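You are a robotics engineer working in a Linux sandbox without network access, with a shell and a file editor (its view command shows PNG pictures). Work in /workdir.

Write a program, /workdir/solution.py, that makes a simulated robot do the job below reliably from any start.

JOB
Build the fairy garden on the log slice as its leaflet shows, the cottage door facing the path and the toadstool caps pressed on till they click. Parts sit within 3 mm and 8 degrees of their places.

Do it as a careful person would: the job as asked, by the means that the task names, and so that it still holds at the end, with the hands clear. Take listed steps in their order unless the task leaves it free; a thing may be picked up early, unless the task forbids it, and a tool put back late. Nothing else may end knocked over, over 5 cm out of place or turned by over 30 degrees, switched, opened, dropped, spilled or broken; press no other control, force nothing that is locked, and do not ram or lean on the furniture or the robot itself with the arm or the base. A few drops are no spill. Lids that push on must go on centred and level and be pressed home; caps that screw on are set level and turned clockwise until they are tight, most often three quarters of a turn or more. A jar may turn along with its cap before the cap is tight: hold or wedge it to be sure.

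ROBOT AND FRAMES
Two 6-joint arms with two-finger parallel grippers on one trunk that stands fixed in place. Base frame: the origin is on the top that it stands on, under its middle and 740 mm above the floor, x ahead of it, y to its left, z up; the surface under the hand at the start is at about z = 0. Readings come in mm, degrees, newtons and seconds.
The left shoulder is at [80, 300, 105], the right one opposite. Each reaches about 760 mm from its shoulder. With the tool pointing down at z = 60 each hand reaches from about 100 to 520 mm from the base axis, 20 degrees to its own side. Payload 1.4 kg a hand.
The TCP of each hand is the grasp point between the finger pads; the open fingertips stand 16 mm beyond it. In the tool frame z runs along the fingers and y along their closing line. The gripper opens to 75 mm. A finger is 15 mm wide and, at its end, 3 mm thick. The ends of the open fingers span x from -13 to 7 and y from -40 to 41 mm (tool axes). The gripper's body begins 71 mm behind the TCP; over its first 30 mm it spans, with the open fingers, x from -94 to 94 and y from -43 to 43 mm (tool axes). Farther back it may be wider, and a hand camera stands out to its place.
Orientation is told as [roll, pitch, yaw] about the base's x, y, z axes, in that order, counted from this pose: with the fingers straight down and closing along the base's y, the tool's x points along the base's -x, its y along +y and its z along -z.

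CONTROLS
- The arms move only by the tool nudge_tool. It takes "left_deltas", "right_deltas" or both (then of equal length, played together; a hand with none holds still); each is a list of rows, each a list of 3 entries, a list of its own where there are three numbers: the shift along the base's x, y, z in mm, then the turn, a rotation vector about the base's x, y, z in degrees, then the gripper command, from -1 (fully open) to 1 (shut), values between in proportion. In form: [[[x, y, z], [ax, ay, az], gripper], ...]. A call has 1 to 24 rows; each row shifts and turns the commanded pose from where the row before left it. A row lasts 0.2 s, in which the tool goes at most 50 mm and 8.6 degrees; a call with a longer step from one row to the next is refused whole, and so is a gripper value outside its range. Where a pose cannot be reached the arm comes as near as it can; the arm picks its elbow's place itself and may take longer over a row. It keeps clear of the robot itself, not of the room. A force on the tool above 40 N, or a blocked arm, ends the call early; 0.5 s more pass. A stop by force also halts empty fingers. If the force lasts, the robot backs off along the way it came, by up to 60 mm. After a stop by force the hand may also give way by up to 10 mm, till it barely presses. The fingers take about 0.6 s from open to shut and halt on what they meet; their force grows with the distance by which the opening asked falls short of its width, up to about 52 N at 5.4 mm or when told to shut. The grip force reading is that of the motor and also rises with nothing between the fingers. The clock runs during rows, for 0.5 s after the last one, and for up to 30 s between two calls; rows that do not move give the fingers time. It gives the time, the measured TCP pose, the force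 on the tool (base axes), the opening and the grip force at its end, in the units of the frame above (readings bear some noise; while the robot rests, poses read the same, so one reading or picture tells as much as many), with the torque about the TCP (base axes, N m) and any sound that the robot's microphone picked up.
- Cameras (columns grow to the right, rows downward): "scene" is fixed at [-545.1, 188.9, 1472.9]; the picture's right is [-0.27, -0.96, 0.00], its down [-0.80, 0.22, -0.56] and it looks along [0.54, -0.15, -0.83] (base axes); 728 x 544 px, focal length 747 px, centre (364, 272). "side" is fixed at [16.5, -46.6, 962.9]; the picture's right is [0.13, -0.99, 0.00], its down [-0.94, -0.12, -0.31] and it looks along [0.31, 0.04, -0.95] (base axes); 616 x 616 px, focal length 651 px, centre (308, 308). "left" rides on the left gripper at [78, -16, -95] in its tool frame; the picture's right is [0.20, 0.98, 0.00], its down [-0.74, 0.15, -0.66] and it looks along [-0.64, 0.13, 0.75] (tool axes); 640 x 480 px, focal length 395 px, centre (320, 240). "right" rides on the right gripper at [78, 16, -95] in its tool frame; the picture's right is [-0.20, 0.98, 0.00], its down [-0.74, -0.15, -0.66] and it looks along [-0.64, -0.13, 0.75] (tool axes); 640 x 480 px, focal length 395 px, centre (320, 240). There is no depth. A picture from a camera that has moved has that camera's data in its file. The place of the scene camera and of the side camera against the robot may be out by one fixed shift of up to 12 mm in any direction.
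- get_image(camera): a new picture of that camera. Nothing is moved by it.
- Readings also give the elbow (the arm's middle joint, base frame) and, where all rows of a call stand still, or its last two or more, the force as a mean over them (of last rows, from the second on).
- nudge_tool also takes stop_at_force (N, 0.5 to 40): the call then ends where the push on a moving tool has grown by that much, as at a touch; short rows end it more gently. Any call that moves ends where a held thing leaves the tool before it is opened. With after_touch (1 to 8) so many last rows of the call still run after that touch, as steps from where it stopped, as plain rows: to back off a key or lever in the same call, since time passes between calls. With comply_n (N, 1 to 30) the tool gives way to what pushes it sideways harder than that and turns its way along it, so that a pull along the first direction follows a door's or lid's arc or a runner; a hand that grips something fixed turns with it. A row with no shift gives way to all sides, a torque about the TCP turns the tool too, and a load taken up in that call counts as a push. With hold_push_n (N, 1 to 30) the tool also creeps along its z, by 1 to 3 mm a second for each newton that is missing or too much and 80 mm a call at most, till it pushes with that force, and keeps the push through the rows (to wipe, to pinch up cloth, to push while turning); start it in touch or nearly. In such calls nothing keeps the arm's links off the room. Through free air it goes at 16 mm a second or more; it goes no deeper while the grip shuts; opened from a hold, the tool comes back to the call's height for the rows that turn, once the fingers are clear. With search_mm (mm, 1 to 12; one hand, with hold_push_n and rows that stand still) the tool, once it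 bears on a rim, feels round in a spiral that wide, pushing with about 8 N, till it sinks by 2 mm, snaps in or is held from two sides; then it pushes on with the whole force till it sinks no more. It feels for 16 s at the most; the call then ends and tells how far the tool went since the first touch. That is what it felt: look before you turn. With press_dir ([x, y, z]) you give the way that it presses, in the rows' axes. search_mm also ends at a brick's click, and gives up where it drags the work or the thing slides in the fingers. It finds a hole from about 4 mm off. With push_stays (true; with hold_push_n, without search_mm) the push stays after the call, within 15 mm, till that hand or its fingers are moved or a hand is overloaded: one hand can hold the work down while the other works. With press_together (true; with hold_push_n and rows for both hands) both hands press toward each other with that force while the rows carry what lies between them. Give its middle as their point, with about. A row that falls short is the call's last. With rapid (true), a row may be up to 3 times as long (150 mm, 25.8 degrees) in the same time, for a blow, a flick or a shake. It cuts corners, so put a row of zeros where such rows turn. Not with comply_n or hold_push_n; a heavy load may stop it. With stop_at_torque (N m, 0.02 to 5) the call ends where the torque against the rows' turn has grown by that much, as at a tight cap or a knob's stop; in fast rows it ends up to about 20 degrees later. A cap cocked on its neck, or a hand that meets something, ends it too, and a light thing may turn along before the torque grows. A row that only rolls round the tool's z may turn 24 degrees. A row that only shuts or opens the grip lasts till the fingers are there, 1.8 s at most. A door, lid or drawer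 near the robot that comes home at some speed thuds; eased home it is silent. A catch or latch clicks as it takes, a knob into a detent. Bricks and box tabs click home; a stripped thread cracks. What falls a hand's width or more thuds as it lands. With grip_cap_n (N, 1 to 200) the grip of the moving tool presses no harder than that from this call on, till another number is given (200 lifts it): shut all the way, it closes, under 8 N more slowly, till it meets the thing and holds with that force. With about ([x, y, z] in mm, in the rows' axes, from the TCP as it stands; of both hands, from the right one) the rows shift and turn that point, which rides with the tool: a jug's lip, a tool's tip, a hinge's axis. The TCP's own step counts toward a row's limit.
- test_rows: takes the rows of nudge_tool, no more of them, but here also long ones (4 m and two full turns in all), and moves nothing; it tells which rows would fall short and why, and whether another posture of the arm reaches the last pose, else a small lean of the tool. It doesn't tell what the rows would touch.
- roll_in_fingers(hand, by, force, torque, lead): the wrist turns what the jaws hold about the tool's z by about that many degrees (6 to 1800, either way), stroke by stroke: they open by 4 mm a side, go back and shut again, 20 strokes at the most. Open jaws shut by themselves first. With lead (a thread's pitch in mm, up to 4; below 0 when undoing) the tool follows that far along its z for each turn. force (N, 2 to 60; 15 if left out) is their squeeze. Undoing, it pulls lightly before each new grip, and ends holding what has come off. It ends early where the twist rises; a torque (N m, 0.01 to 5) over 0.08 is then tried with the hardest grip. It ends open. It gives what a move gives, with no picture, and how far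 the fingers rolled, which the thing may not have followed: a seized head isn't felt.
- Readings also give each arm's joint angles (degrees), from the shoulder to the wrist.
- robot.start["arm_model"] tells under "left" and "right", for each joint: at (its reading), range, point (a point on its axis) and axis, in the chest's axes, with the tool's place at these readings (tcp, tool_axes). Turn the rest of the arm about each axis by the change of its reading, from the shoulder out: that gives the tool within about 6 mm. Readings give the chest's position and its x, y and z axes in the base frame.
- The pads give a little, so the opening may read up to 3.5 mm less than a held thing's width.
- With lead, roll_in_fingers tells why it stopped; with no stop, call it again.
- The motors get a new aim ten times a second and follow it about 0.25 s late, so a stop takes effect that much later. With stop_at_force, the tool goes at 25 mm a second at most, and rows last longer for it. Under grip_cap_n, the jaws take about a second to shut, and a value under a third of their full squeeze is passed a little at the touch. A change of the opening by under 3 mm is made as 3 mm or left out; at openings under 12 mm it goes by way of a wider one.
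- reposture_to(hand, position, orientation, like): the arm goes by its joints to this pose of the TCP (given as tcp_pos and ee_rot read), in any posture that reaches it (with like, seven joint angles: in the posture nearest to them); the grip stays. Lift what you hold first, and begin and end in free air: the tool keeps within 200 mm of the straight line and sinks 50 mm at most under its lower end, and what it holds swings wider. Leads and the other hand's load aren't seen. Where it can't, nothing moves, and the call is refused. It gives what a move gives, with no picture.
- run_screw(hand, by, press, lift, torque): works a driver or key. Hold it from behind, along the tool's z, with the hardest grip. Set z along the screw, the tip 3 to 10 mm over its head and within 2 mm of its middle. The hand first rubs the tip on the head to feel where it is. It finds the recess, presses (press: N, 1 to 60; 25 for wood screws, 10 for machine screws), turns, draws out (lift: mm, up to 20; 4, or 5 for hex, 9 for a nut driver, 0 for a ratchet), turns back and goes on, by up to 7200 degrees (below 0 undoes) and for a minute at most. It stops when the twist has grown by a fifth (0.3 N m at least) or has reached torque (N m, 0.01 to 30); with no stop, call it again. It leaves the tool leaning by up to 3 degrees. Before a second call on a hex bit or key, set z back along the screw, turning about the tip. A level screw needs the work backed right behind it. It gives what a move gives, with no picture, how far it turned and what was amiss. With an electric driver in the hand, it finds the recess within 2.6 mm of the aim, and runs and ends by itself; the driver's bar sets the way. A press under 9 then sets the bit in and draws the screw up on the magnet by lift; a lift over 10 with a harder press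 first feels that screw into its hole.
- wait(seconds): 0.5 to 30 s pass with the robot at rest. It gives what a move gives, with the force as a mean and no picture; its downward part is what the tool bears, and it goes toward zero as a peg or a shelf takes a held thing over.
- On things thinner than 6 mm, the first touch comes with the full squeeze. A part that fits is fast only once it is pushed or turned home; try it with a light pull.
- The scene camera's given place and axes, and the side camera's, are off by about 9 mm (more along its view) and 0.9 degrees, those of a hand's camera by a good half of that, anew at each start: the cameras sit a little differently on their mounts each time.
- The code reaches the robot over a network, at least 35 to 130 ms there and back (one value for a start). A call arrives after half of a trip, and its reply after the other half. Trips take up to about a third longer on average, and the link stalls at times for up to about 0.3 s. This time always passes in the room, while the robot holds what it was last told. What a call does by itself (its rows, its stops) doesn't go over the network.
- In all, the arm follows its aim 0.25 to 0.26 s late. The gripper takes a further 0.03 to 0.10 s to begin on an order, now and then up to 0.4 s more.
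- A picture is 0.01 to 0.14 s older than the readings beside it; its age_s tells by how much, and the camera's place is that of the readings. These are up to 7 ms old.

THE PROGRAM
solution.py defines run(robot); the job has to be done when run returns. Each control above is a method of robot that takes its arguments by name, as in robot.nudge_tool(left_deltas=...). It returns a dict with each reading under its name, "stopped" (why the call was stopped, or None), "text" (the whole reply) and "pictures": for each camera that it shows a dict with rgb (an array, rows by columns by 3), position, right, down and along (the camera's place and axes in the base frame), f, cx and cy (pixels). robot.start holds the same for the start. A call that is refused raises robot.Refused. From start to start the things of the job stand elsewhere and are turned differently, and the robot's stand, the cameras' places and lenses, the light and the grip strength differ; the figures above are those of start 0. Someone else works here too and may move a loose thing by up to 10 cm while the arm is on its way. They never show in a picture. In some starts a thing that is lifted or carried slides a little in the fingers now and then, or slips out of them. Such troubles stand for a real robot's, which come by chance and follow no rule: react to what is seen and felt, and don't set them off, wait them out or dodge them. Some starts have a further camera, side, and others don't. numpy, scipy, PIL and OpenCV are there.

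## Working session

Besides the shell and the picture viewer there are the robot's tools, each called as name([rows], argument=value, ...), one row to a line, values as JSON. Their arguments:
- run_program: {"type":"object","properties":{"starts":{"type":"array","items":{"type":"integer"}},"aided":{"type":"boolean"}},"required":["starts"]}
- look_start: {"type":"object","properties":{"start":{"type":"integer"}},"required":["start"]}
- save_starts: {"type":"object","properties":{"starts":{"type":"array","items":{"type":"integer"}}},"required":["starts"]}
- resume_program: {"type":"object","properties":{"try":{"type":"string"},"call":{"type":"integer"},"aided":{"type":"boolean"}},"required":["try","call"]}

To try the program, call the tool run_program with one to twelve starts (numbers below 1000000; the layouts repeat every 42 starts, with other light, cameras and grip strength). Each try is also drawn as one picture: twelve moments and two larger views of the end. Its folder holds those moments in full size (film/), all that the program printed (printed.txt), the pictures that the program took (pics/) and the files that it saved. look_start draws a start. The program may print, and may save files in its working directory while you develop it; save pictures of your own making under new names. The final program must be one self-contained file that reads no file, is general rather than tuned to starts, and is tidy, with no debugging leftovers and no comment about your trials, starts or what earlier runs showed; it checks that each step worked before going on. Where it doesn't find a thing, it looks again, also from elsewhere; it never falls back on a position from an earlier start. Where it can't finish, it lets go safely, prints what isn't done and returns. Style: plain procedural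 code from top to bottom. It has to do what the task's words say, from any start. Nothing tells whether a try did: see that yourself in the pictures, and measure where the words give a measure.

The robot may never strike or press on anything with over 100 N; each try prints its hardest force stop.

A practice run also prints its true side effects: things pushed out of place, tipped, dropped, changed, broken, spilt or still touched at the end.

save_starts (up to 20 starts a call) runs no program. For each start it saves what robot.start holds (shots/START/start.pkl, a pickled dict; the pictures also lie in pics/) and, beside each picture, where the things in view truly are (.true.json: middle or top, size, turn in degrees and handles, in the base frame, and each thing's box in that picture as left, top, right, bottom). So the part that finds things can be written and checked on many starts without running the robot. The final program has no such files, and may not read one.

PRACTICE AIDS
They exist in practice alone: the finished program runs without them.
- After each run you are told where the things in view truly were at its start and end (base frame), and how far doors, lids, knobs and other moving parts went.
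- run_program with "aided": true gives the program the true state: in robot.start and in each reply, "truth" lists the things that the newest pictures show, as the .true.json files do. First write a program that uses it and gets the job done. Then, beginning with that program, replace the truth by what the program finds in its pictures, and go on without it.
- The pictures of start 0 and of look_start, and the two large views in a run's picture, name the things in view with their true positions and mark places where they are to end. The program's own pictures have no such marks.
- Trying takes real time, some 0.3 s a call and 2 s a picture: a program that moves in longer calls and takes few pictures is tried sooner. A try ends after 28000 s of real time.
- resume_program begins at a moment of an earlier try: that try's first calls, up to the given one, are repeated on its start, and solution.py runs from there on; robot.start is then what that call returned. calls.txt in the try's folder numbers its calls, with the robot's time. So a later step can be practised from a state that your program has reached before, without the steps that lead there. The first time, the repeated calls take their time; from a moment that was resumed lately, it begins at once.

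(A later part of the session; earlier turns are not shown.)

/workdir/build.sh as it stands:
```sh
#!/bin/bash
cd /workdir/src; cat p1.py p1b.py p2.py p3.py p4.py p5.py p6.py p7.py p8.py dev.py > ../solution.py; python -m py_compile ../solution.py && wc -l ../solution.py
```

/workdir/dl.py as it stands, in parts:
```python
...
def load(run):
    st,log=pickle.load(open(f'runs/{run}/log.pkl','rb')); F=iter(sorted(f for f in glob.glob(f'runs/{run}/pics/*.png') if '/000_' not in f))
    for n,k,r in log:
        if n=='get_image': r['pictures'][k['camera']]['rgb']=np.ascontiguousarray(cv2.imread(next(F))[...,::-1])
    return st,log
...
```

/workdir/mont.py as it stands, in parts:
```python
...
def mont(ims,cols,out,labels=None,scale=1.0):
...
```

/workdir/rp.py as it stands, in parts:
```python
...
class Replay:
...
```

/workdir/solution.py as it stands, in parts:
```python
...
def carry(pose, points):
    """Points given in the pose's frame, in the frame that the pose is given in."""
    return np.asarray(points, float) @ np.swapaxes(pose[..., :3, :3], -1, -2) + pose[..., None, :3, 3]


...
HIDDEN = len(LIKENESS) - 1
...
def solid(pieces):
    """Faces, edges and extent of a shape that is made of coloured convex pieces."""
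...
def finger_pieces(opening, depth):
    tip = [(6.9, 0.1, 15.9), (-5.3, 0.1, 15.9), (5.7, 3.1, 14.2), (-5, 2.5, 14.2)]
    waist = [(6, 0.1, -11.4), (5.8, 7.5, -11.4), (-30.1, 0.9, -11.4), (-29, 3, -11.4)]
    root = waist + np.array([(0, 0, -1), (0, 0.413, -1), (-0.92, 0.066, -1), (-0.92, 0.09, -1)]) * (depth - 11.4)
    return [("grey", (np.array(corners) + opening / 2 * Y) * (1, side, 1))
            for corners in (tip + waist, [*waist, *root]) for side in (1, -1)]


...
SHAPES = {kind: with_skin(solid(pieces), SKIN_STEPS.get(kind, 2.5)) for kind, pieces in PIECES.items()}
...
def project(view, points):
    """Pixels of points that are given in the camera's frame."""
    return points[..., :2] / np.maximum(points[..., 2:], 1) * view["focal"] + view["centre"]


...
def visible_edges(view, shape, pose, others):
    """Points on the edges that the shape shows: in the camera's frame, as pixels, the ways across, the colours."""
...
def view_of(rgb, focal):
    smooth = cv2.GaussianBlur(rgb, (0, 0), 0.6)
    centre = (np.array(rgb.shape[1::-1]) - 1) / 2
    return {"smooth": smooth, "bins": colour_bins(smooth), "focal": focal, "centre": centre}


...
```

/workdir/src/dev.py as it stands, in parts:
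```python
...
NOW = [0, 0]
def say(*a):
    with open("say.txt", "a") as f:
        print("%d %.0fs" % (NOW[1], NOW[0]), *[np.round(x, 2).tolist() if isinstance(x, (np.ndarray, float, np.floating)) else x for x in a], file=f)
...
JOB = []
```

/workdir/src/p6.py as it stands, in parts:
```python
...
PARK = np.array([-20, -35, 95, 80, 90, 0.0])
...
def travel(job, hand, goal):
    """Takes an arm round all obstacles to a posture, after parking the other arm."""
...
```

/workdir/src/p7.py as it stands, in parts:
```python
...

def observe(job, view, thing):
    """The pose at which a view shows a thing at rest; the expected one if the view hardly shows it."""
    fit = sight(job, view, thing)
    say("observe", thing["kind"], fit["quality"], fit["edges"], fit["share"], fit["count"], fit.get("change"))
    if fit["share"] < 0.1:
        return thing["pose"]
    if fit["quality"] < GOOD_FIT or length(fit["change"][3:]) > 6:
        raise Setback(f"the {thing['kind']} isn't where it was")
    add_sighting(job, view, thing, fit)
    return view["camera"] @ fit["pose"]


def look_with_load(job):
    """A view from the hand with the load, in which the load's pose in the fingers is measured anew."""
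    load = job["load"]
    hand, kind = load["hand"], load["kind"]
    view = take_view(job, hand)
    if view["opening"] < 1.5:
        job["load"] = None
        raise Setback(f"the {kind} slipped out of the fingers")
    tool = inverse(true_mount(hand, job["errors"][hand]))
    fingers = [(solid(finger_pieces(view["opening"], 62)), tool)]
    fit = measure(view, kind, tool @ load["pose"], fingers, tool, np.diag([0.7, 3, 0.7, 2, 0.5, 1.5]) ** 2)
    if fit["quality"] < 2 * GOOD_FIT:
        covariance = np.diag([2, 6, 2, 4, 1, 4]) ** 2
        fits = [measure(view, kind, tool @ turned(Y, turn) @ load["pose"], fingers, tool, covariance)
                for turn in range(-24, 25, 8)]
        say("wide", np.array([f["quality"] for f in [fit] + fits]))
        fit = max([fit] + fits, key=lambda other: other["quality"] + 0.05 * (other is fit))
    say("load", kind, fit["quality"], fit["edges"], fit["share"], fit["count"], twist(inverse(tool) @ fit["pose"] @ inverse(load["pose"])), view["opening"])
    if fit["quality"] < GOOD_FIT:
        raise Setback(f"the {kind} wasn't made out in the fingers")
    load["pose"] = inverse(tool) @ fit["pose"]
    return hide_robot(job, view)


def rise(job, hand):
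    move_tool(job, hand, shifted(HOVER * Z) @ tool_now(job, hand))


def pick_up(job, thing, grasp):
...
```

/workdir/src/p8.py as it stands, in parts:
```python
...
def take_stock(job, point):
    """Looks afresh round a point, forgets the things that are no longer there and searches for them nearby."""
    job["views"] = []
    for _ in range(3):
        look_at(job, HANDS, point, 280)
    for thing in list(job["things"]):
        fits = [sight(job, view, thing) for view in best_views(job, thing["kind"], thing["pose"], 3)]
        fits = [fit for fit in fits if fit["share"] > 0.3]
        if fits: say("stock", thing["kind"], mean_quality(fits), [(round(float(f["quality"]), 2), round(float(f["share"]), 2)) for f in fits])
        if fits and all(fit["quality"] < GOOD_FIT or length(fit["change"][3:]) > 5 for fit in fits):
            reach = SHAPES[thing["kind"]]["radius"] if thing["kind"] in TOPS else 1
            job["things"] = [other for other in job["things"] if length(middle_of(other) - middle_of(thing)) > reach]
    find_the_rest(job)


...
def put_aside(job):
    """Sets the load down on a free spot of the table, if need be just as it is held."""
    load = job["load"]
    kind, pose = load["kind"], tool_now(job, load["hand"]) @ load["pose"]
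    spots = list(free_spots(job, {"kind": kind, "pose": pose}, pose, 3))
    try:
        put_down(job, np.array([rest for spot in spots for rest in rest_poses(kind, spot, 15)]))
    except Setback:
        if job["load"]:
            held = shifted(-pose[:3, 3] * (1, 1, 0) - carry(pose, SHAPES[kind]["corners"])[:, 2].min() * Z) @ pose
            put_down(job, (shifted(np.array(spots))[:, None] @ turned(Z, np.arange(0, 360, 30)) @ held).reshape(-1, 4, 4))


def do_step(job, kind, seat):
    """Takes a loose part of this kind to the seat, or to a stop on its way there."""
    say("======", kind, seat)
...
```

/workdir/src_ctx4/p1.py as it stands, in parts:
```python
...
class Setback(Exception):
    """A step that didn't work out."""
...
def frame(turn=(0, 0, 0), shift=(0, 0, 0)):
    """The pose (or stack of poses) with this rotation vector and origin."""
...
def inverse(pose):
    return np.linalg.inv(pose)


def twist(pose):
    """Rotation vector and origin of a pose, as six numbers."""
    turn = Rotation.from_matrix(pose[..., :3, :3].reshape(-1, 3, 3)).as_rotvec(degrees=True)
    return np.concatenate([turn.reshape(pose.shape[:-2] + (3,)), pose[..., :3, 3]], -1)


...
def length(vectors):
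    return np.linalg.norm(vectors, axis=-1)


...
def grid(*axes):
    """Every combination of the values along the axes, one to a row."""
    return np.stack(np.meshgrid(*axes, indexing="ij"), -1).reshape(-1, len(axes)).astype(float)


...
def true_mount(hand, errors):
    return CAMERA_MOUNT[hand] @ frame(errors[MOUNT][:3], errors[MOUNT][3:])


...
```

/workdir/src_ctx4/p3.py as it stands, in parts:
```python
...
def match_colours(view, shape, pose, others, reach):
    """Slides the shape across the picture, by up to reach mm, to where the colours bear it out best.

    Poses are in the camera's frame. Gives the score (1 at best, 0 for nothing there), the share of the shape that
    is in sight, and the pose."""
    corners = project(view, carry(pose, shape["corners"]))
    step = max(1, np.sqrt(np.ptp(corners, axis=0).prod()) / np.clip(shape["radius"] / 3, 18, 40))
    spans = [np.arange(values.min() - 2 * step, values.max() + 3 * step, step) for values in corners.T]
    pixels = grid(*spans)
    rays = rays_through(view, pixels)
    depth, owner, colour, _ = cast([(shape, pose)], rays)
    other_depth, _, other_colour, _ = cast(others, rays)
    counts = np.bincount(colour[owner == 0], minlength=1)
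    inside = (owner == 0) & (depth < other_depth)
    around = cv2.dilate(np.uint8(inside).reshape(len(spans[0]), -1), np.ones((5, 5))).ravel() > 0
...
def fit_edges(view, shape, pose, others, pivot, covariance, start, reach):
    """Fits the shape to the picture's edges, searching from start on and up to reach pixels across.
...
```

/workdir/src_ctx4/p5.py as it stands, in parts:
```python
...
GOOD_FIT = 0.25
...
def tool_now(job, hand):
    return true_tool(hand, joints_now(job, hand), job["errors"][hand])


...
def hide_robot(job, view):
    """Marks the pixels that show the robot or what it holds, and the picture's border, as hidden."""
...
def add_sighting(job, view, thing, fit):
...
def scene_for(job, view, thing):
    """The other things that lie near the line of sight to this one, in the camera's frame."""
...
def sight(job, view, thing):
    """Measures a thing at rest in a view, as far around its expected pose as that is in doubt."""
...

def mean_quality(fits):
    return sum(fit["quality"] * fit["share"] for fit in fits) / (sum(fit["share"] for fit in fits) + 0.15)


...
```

View /workdir/v/a.png

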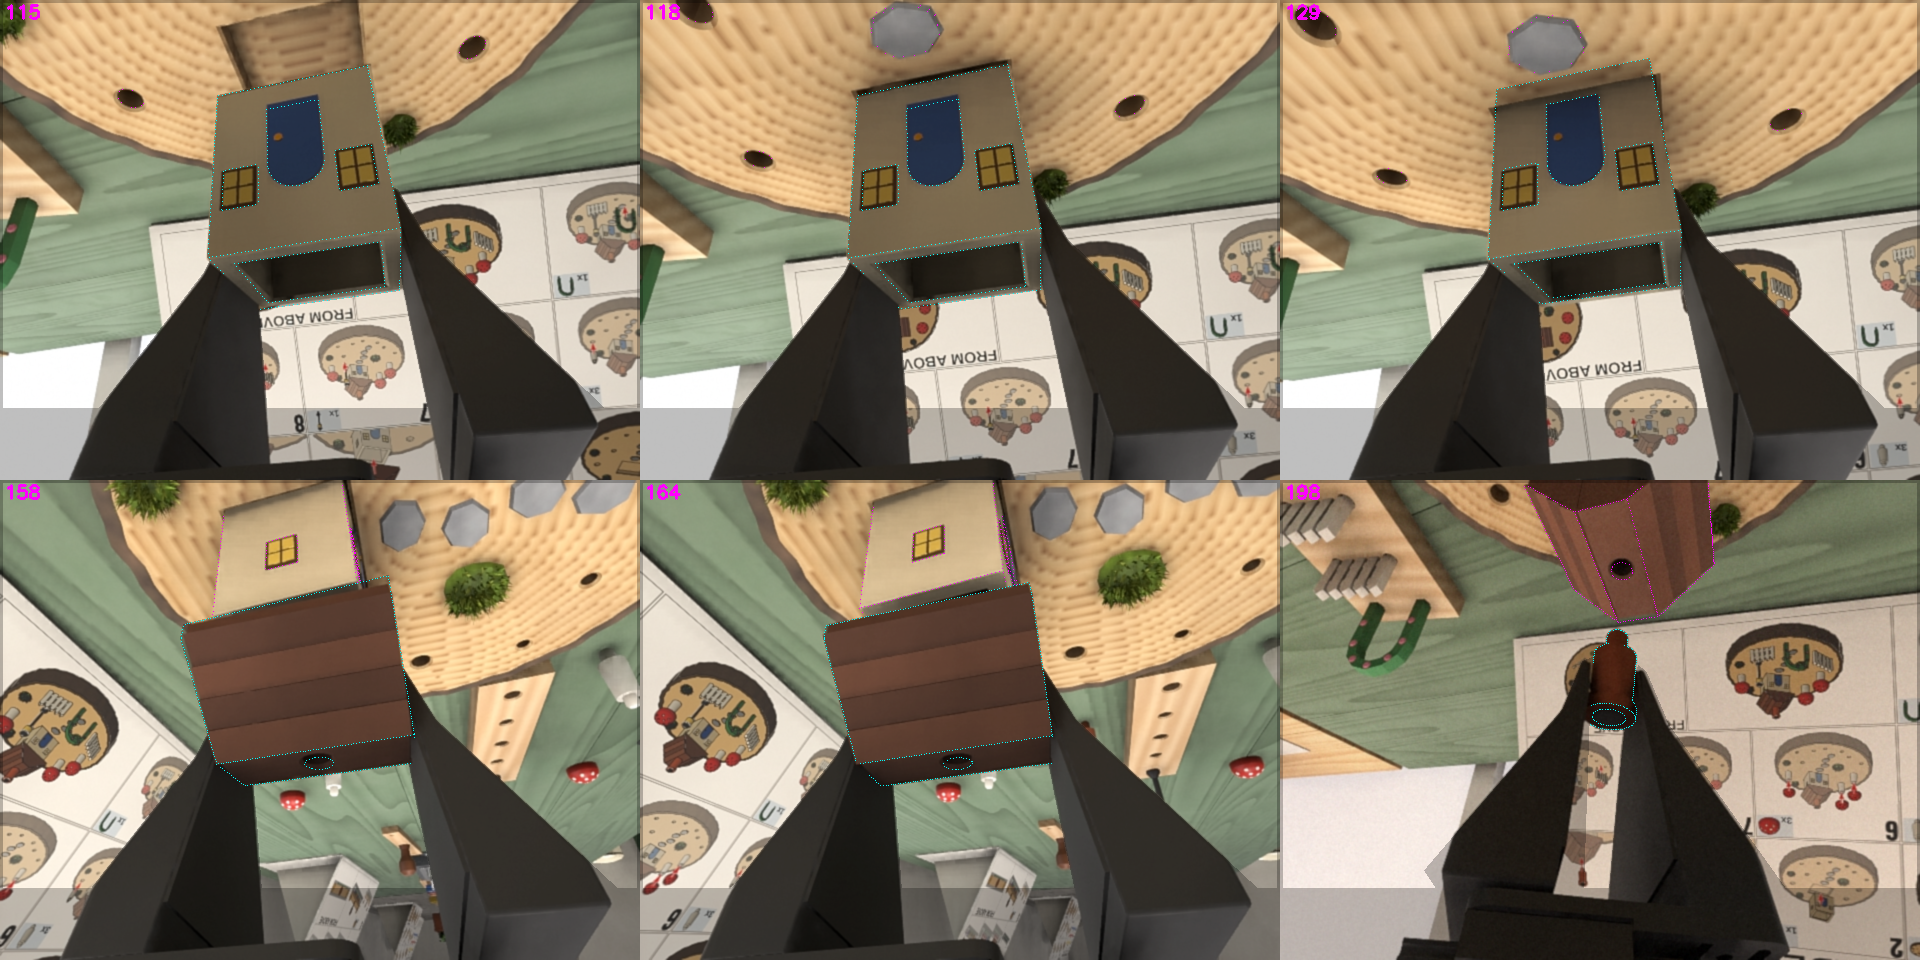

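```bash
cd /workdir; cat >> src/dev.py <<'E'
import sys, zlib
FITS, plain_measure, plain_take, plain_run2 = [], measure, take_view, run
def take_view(job, hand):
    view = plain_take(job, hand); view["call"] = NOW[1]
    return view
def measure(view, kind, pose, others, pivot, covariance):
    fit = plain_measure(view, kind, pose, others, pivot, covariance)
    names = [sys._getframe(n).f_code.co_name for n in (1, 2, 3)]
    kinds = [(next((k for k in SHAPES if SHAPES[k] is s), view["opening"]), p) for s, p in others]
    FITS.append(dict(i=NOW[1], call=view["call"], hand=view["hand"], focal=view["focal"], camera=view["camera"], opening=view["opening"], joints=view["joints"],
                     mask=zlib.compress(np.packbits(view["bins"] == HIDDEN).tobytes(), 1), kind=kind, pose=pose, others=kinds, pivot=pivot, cov=covariance, fit=fit, caller=names))
    return fit
def run(robot):
    plain_run2(robot)
    pickle.dump(FITS, open("fits.pkl", "wb"))
    job = {k: v for k, v in JOB[0].items() if k not in ("robot", "views", "reply")}
    pickle.dump(job, open("job.pkl", "wb"))
E
cat > redo.py <<'E'
"""Replays a try with its own code under the present dev wrapper, to write fits.pkl."""
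from rp import *
run=sys.argv[1]; R=Replay(run,10**9)
src=open(f'runs/{run}/solution.py').read().split('# ---- development wrapper')[0]+open('src/dev.py').read()
os.makedirs('/tmp/r'+run,exist_ok=True); R.files={k:os.path.abspath(v) for k,v in R.files.items()}; os.chdir('/tmp/r'+run)
G={}; exec(compile(src,'solution','exec'),G); G['run'](R); os.system(f'cp fits.pkl job.pkl /workdir/runs/{run}/')
E
cat > fv.py <<'E'
"""Recorded fits: fv.py run i,j,k [crop]"""
from off2 import *
import zlib,functools
@functools.lru_cache(64)
def files(run):
    log=pickle.load(open(f'runs/{run}/log.pkl','rb'))[1]
    F=sorted((f for f in glob.glob(f'runs/{run}/pics/*.png') if '/000_' not in f),key=lambda f:int(os.path.basename(f).split('_')[0]))
    return dict(zip([i+1 for i,e in enumerate(log) if e[0]=='get_image'],F))
@functools.lru_cache(8)
def rawview(run,call,focal): return view_of(np.ascontiguousarray(cv2.imread(files(run)[call])[...,::-1]),focal)
def fits_of(run): return [{**f,'run':run} for f in pickle.load(open(f'runs/{run}/fits.pkl','rb'))]
def viewof(f):
    v=rawview(f['run'],f['call'],f['focal']); m=np.unpackbits(np.frombuffer(zlib.decompress(f['mask']),np.uint8)).reshape(480,640)
    return {**v,'bins':np.where(m,HIDDEN,v['bins']).astype(np.uint16),'camera':f['camera']}
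def others(f): return [(SHAPES[k] if k in SHAPES else solid(finger_pieces(k,62)),p) for k,p in f['others']]
def again(f): return measure(viewof(f),f['kind'],f['pose'],others(f),f['pivot'],f['cov'])
def overlay(fs,crop=None,zoom=1):
    v=viewof(fs[-1]); im=v['smooth'].copy(); im[v['bins']==HIDDEN]=im[v['bins']==HIDDEN]*0.85
    P=[visible_edges(viewof(f),SHAPES[f['kind']],f['fit']['pose'],others(f))[1] for f in fs]; x0=y0=0
    if crop:
        c=project(v,carry(fs[0]['fit']['pose'],[SHAPES[fs[0]['kind']]['middle']]))[0]
        x0,y0=int(np.clip(c[0]-crop/2,0,640-crop)),int(np.clip(c[1]-crop/2,0,480-crop)); im=im[y0:y0+crop,x0:x0+crop]
    im=cv2.resize(im,None,fx=zoom,fy=zoom,interpolation=cv2.INTER_CUBIC)
    for p,col in zip(P,[(0,255,255),(255,0,255),(255,255,0),(0,255,0)]*9):
        for u in ((p-(x0,y0)+.5)*zoom).astype(int):
            if 0<=u[0]<im.shape[1] and 0<=u[1]<im.shape[0]: im[u[1]:u[1]+1+(zoom>1),u[0]:u[0]+1+(zoom>1)]=col
    return im
def group(F,i):
    best={}
    for f in F:
        if f['call']==i:
            key=(f['kind'],'sight' in f['caller'] and tuple((f['pose'][:3,3]/20).round()))
            if key not in best or f['fit']['quality']>best[key]['fit']['quality']: best[key]=f
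    return list(best.values())
if __name__=='__main__':
    F=fits_of(sys.argv[1]); idx=[int(x) for x in sys.argv[2].split(',')]; crop=int(sys.argv[3]) if len(sys.argv)>3 else None
    mont([overlay(group(F,i),crop,max(1,480//crop) if crop else 1) for i in idx],min(len(idx),2 if len(idx)==4 else 3),'v/a.png',idx,1 if crop or len(idx)<5 else .8)
E
(python redo.py 014_start5 >/dev/null & python redo.py 014_start6 > /dev/null; wait); python fv.py 014_start6 249,287,295,309,312,317 240
```

```text
(no output)
```

View /workdir/v/a.png

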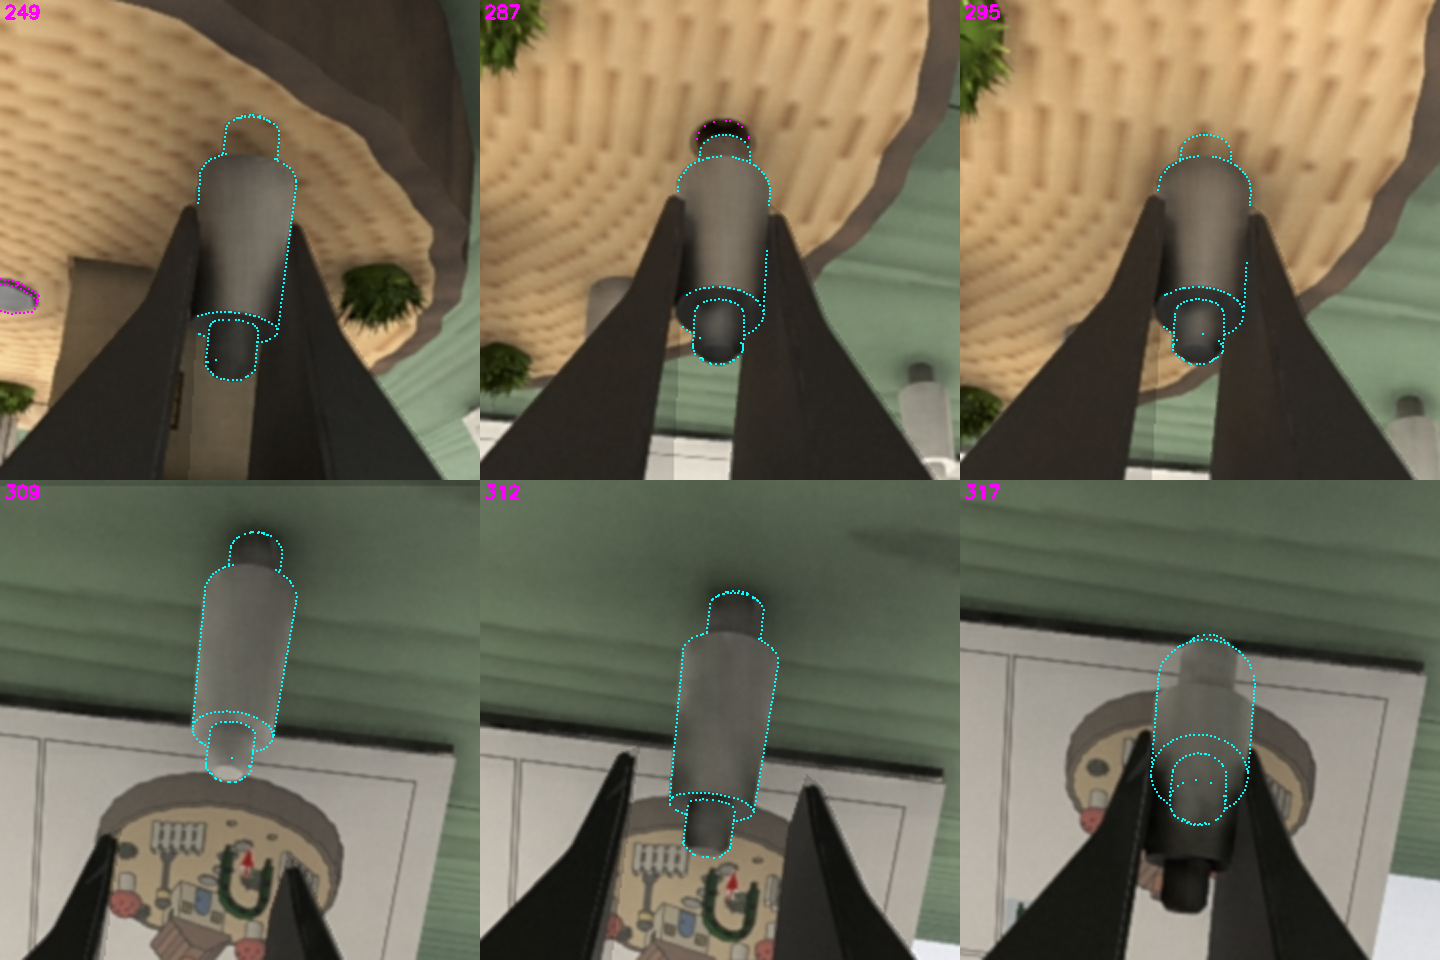

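```bash
cd /workdir; sed -n '145,$p' runs/014_start5/say.txt | grep "=====\|line up\|seated\|load\|observe" | awk '{$1="";$2="";print}' | sed 's/observe/o/;s/line up/LU/;s/, /,/g' | cut -c1-110 | sed -n 1,85p
```

```text
  ====== pot (0,52,108,0)
  load pot 0.73 0.88 0.97 171 [0.12,0.14,-0.03,0.05,-0.03,-0.08] 15.5
  o roof 0.68 0.72 0.75 333 [-0.8,-0.14,0.26,-0.63,-1.8,2.23]
  LU [1.09,4.35,26.32] 9.09
  load pot 0.7 0.88 0.97 175 [0.08,0.3,-0.02,0.11,0.02,-0.04] 15.5
  o roof 0.63 0.72 0.82 341 [-0.2,-0.04,0.15,0.23,-1.12,0.92]
  LU [-0.3,-0.23,-2.26] 0.79
  load pot 0.67 0.85 0.97 175 [0.04,-0.11,0.02,0.16,0.0,-0.12] 15.5
  o roof 0.66 0.71 0.84 338 [-0.13,-0.02,0.17,0.53,0.16,0.25]
  LU [-0.87,-0.85,-0.53] 1.24
  load pot 0.67 0.87 0.97 170 [-0.08,-0.19,0.06,-0.26,0.02,0.32] 15.5
  o roof 0.66 0.72 0.8 337 [-0.1,-0.02,0.14,0.65,0.39,0.42]
  LU [-0.64,-1.18,0.05] 1.36
  load pot 0.66 0.84 0.97 176 [0.08,0.24,0.02,0.13,-0.04,-0.17] 15.5
  o roof 0.66 0.71 0.84 340 [-0.09,0.01,0.13,0.15,0.02,-0.07]
  LU [-0.13,0.99,1.39] 1.09
  load pot 0.54 0.72 0.96 180 [-0.29,0.28,0.12,0.26,-0.11,-0.33] 15.5
  o roof 0.74 0.8 0.82 334 [-0.01,-0.05,0.42,0.24,-0.52,-0.01]
  seated pot [-0.64,1.68,0.12] -1.79 0.16 False
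  o pot 0.76 0.91 0.96 179 [0.13,0.08,-0.28,-0.91,1.0,-0.14]
  ====== stem (-70,60,27,0)
  o stem 0.69 0.77 1.0 203 [-0.09,-0.02,1.54,-1.24,1.57,1.28]
  o stem 0.61 0.69 1.0 220 [0.05,0.17,1.27,-0.62,-0.18,0.55]
  load stem 0.36 0.59 0.95 192 [0.44,0.77,-0.25,-0.71,-0.12,0.5] 14.7
  load stem 0.54 0.77 0.95 194 [0.23,-0.39,-0.14,0.49,-0.17,-0.71] 14.7
  o slice 0.57 0.7 0.35 393 [0.05,0.01,0.34,-0.86,0.09,0.9]
  LU [1.52,-1.2,28.95] 8.92
  load stem 0.44 0.66 0.95 190 [-0.15,0.32,0.07,-0.36,0.22,0.58] 14.7
  o slice 0.61 0.73 0.4 377 [-0.11,0.17,0.11,-0.12,0.18,0.63]
  LU [-1.17,-0.1,0.12] 1.18
  load stem 0.43 0.68 0.95 190 [0.07,0.1,-0.01,0.0,0.02,0.04] 14.7
  o slice 0.61 0.74 0.39 377 [-0.11,0.17,0.09,0.66,0.46,0.59]
  LU [-1.32,-0.31,-0.87] 1.38
  load stem 0.43 0.68 0.95 192 [0.06,-0.01,-0.05,0.01,0.0,0.05] 14.7
  o slice 0.59 0.73 0.39 373 [-0.07,0.21,0.03,0.41,0.59,0.54]
  LU [0.23,-0.6,-0.71] 0.68
  load stem 0.32 0.57 0.95 187 [-0.14,0.12,0.05,-0.2,0.04,0.22] 14.7
  o slice 0.57 0.75 0.41 307 [0.07,0.08,0.08,0.46,0.8,0.64]
  seated stem [-0.16,-0.5,-0.31] 0.49 -0.27 False
  o stem 0.62 0.69 0.92 189 [-0.18,-0.04,1.11,-0.39,0.38,0.98]
  ====== stem (-84,6,27,0)
  o stem 0.64 0.79 1.0 177 [-0.03,0.11,-0.46,-0.11,1.78,0.84]
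  o stem 0.69 0.72 1.0 213 [0.05,0.11,0.14,-0.17,1.32,0.54]
  load stem 0.65 0.79 0.93 172 [-0.81,0.24,0.05,-0.92,-0.43,-0.43] 14.7
  load stem 0.63 0.72 0.93 172 [-0.0,0.07,-0.02,-0.01,0.01,0.06] 14.7
  o slice 0.66 0.96 0.07 24 [0.02,-0.0,0.0,-0.31,-0.22,-0.15]
  LU [0.41,0.86,28.27] 8.55
  load stem 0.67 0.79 0.93 179 [0.11,-0.04,-0.05,0.12,-0.02,-0.17] 14.7
  o slice 0.32 0.8 0.03 14 [0.0,0.11,-0.17,-0.25,-0.1,-0.27]
  LU [0.24,-0.32,0.43] 0.44
  load stem 0.53 0.64 0.93 172 [-0.0,-0.2,-0.02,-0.17,0.05,0.18] 14.7
  o slice 0.16 0.95 0.01 10 [-0.08,0.03,-0.08,-0.3,-0.16,-0.2]
  seated stem [0.12,-0.62,0.4] -0.53 0.43 False
  o stem 0.53 0.64 0.99 166 [0.1,0.03,-0.51,-0.07,-0.78,0.72]
  ====== stem (76,52,27,0)
  o stem 0.68 0.76 1.0 212 [0.28,-0.06,-3.35,-2.69,-0.74,1.33]
  o stem 0.69 0.74 1.0 222 [0.01,-0.18,-0.37,-1.56,0.0,0.41]
  load stem 0.49 0.71 0.95 178 [1.0,1.64,-0.62,-1.25,0.16,0.18] 15.1
  load stem 0.56 0.75 0.95 190 [0.02,-1.25,-0.05,1.07,0.25,-1.28] 15.1
  o slice 0.54 0.72 0.46 445 [0.27,-0.01,-0.23,1.08,-0.13,1.12]
  LU [-2.72,-1.8,29.54] 9.47
  load stem 0.57 0.75 0.95 191 [-0.1,0.57,0.07,-0.27,-0.09,0.42] 15.1
  o slice 0.51 0.68 0.47 404 [-0.0,-0.07,-0.12,0.38,-0.03,1.28]
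  LU [1.74,-0.6,-1.9] 1.93
  load stem 0.55 0.75 0.95 194 [-0.04,0.08,0.02,0.01,-0.0,0.01] 15.1
  o slice 0.51 0.7 0.48 400 [0.06,-0.02,0.01,-0.31,0.68,1.26]
  LU [1.46,-0.79,-2.25] 1.8
  load stem 0.55 0.73 0.95 192 [-0.02,0.08,0.02,0.03,-0.02,0.03] 15.1
  o slice 0.53 0.69 0.49 415 [0.05,-0.1,-0.12,-0.32,0.64,1.16]
  LU [0.07,-0.54,0.26] 0.56
  load stem 0.38 0.61 0.95 186 [-0.0,-0.37,-0.01,-0.17,-0.06,0.14] 15.1
  o slice 0.48 0.68 0.49 351 [-0.15,-0.05,0.08,-0.25,0.09,1.11]
  seated stem [-0.11,0.32,-0.5] 0.29 -0.45 False
  o stem 0.65 0.69 0.92 189 [0.09,-0.06,2.23,-0.47,-0.75,1.21]
  ====== cap (-70,60,66,0)
  o cap 0.62 0.77 1.0 132 [0.05,0.12,0.71,-1.02,-0.04,1.07]
  o cap 0.59 0.74 1.0 140 [0.05,-0.21,-0.13,1.01,0.35,-0.4]
  load cap 0.64 0.8 1.0 130 [0.28,-0.66,-0.12,-0.11,0.13,-1.92] 31.5
  load cap 0.38 0.74 1.0 131 [0.24,-0.68,-0.16,0.45,0.03,-0.77] 31.5
  o slice 0.54 0.67 0.39 400 [0.16,-0.28,-0.21,-0.97,-1.17,0.09]
  LU [1.45,2.61,33.29] 10.52
  load cap 0.5 0.8 1.0 131 [0.0,3.38,-0.02,-0.12,-0.03,-0.03] 31.5
  o slice 0.54 0.66 0.38 387 [0.12,-0.06,-0.31,-1.02,-0.98,0.11]
  LU [0.57,1.08,1.45] 1.38
  load cap 0.42 0.74 1.0 130 [0.15,0.02,-0.05,-0.17,0.01,0.31] 31.5
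```

```bash
cd /workdir; python - <<'E'
s=open('src/p7.py').read()
a=s.index('def observe('); b=s.index('def rise(')
s=s[:a]+'''def observe(job, view, thing):
    """The pose at which a view shows a thing at rest; the expected one if the view hardly shows it."""
    fit = sight(job, view, thing)
    say("observe", thing["kind"], fit["quality"], fit["edges"], fit["share"], fit["count"], fit.get("change"))
    if borne_out(fit):
        add_sighting(job, view, thing, fit)
        return view["camera"] @ fit["pose"]
    if fit["share"] > 0.15:
        raise Setback(f"the {thing['kind']} isn't where it was")
    return thing["pose"]


def follow_load(view, shape, pose, others, tool):
    """Finds the load's pose in a view, by its edges alone since the hand shades it. It may have slid or swung."""
    def refit(turn, slide, spread, reach, bonus):
        start = tool @ frame(turn * Y, slide * np.array([0.6, 0, 0.8])) @ inverse(tool) @ pose
        covariance = np.diag(spread * np.array([0.2, 1, 0.2, 1, 0.2, 1])) ** 2
        fit = fit_edges(view, shape, start, others, tool, covariance, start, reach)
        return {**fit, "mark": fit["edges"] + bonus}

    fits = [refit(0, 0, 0.001, 2, 0.05), refit(0, 0, 1, 3.5, 0), refit(0, 0, 1.5, 8, -0.02)]
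    if max(fit["edges"] for fit in fits) < 0.6:
        fits += [refit(turn, slide, 4, 8, -0.1) for turn, slide in grid((-14, 0, 14), (-4, 0, 4, 8))]
    say("follow", np.array([fit["edges"] for fit in fits]))
    return max(fits, key=lambda fit: fit["mark"])


def look_with_load(job):
    """A view from the hand with the load, in which the load's pose in the fingers is measured anew."""
    load = job["load"]
    hand, kind = load["hand"], load["kind"]
    view = take_view(job, hand)
    if view["opening"] < 1.5:
        job["load"] = None
        raise Setback(f"the {kind} slipped out of the fingers")
    tool = inverse(true_mount(hand, job["errors"][hand]))
    others = scene_for(job, view, {"kind": kind, "pose": tool_now(job, hand) @ load["pose"]})
    others.append((solid(finger_pieces(view["opening"], 62)), tool))
    fit = follow_load(view, SHAPES[kind], tool @ load["pose"], others, tool)
    say("load", kind, fit["edges"], fit["count"], twist(inverse(tool) @ fit["pose"] @ inverse(load["pose"])), view["opening"])
    load["pose"] = inverse(tool) @ fit["pose"]
    return hide_robot(job, view)


'''+s[b:]
open('src/p7.py','w').write(s)
s=open('src/p5.py').read()
s=s.replace('''def mean_quality(''','''def borne_out(fit):
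    """Whether a fit shows a known thing to be there still. In deep shade its edges alone have to do."""
    return fit["count"] >= 10 and (fit["quality"] > GOOD_FIT or fit["edges"] > 0.55 and fit["quality"] > 0.08)


def mean_quality(''')
open('src/p5.py','w').write(s)
s=open('src/p3.py').read()
s=s.replace('''    corners = project(view, carry(pose, shape["corners"]))
    step''','''    corners = np.clip(project(view, carry(pose, shape["corners"])), -150, 2 * view["centre"] + 150)
    step''')
open('src/p3.py','w').write(s)
s=open('src/p8.py').read()
s=s.replace('''all(fit["quality"] < GOOD_FIT or length(fit["change"][3:]) > 5 for fit in fits)''','''not any(borne_out(fit) and length(fit["change"][3:]) < 7 for fit in fits)''')
s=s.replace('''    if job["load"]:
        put_aside(job)
    travel(job, "left", PARK)
''','''    try:
        if job["load"]:
            put_aside(job)
        travel(job, "left", PARK)
    except Setback as setback:
        print("Setback:", setback)
''')
open('src/p8.py','w').write(s)
s=open('src/dev.py').read()
s=s.replace('''def measure(view, kind, pose, others, pivot, covariance):
    fit = plain_measure(view, kind, pose, others, pivot, covariance)
    names = [sys._getframe(n).f_code.co_name for n in (1, 2, 3)]
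''','''plain_follow = follow_load
def follow_load(view, shape, pose, others, tool):
    kind = next(k for k in SHAPES if SHAPES[k] is shape)
    return record(plain_follow(view, shape, pose, others, tool), view, kind, pose, others, tool, None)
def measure(view, kind, pose, others, pivot, covariance):
    return record(plain_measure(view, kind, pose, others, pivot, covariance), view, kind, pose, others, pivot, covariance)
def record(fit, view, kind, pose, others, pivot, covariance):
    names = [sys._getframe(n).f_code.co_name for n in (2, 3, 4)]
''')
open('src/dev.py','w').write(s)
E
sed -i "s/f\['fit'\]\['quality'\]>best\[key\]\['fit'\]\['quality'\]/f['fit'].get('quality',1)>best[key]['fit'].get('quality',1)/" fv.py
cat > t1.py <<'E'
from fv import *
import off2
for run in ('014_start6','014_start5'):
    F=fits_of(run); seen=set(); pose=None; out=[]; t0=time.time()
    for f in F:
        if 'look_with_load' in f['caller'][:1] and f['call'] not in seen:
            seen.add(f['call'])
            if 'pick_up' in f['caller']: pose=f['pose']; print(' '.join(out)); out=[f['kind']]
            off2.VERB=False; g=follow_load(viewof(f),SHAPES[f['kind']],pose,others(f),f['pivot']); d=twist(inverse(f['pivot'])@g['pose']@inverse(pose)@f['pivot']); pose=g['pose']
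            out.append('%d:%.2f'%(f['call'],g['edges'])+(str(d[[1,3,5]].round(1)).replace(' ',',').replace(',,',',') if abs(d).max()>.1 else ''))
    print(' '.join(out),time.time()-t0)
E
python t1.py
```

```text
cottage 96:0.57 103:0.67[-0.1,-0.1,-0.1] 106:0.65 109:0.67 112:0.66 117:0.57
roof 137:0.81[-0.1,-0.1,-0.2] 143:0.83 146:0.80 151:0.87
pot 171:0.70[-0.2,-0.8,-0.9] 178:0.81[-0.3,0.1,-0.2] 181:0.81[,0.2,0.3,-0.3] 184:0.76 187:0.79 190:0.81 195:0.69
stem 219:0.50[,0.3,-1.,-0.2] 228:0.71[-0.3,0.7,-1.,] 231:0.69 234:0.71 237:0.69 240:0.67 243:0.68 249:0.56
stem 272:0.63[,0.5,-0.5,-0.1] 281:0.64[,0.2,-0.5,0.6] 284:0.66 287:0.67 290:0.68 295:0.56
stem 317:0.76[,1.2,0.2,-0.2] 372:0.69 418:0.77[,0.3,-0.2,0.4] 451:0.68 457:0.63
stem 477:0.77[,3.6,-2.2,2.7] 508:0.60 511:0.76 548:0.78 551:0.79 594:0.62 4.157390594482422

cottage 92:0.61[-0.6,0.4,-1.3] 115:0.59 118:0.57 121:0.59 124:0.58 129:0.55[,1.3,0.6,-0.4]
roof 147:0.89[,0.3,0.2,-1.1] 152:0.87 155:0.77 158:0.84 161:0.84 164:0.84 167:0.84 173:0.87
pot 194:0.84[,0.3,-0.9,-0.2] 198:0.78 222:0.83 225:0.83 228:0.81 231:0.83 234:0.79 239:0.65
stem 259:0.60[,0.7,-0.6,0.4] 268:0.76[-0.4,0.3,-0.6] 271:0.64 274:0.64 277:0.67 282:0.55
stem 303:0.76[,0.5,-1.1,-0.1] 308:0.73 311:0.80 316:0.64
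stem 345:0.70[,1.9,-1.4,0.4] 361:0.72[-0.8,0.7,-0.9] 364:0.73 367:0.73 370:0.71 375:0.62
cap 395:0.80[-0.4,-0.1,-2.,] 399:0.70 402:0.71 405:0.72[,0.5,-0.1,0.3] 408:0.74 417:0.72
cap 437:0.80[,1.1,-0.6,-0.4] 443:0.80[-1.4,1.,-1.6] 446:0.70 449:0.66 452:0.73 461:0.73
cap 486:0.73[,0.9,-2.,,0.1] 507:0.67 510:0.81[-1.5,1.1,-1.7] 519:0.75[-0.8,0.3,-0.5]
lantern 540:0.90[-0.,-0.,,0.1] 561:0.85 564:0.78 567:0.82 570:0.81 575:0.81
fence 597:0.72[-0.1,0.6,-1.3] 609:0.67 612:0.68 615:0.69 618:0.70 623:0.67
fence 644:0.66[-0.2,0.4,-0.9] 650:0.72 653:0.72 656:0.74 659:0.72 662:0.70 667:0.70
arch 687:0.71[,0.6,-0.5,0.4] 716:0.70 719:0.69 722:0.66 725:0.71[,0.,-0.,-0.] 730:0.65 7.870991945266724
```

```bash
cd /workdir; ./build.sh; cat > st.py <<'E'
"""Summary of the tries of a run: st.py 015"""
import sys,glob,re
for d in sorted(glob.glob(f'runs/{sys.argv[1]}_start*'),key=lambda d:int(d.split('start')[1])):
    L=open(d+'/say.txt').read().split('\n'); n=lambda w:sum(w in l for l in L)
    print(d[5:],L[-2],'| lowered',n(' lowered'),'seated',n(' seated'),'lineups',n('line up'),'relays',sum(' plan ' in l and l.endswith('False') for l in L),'veto',n(' veto'),'heard',[l.split(' ',2)[0]+l.split(':')[1] for l in L if ' heard' in l and 'snap' not in l])
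    for l in L:
        if 'SETBACK' in l or 'Error' in l: print('     ',l[:170])
E
```

```text
1693 ../solution.py
```

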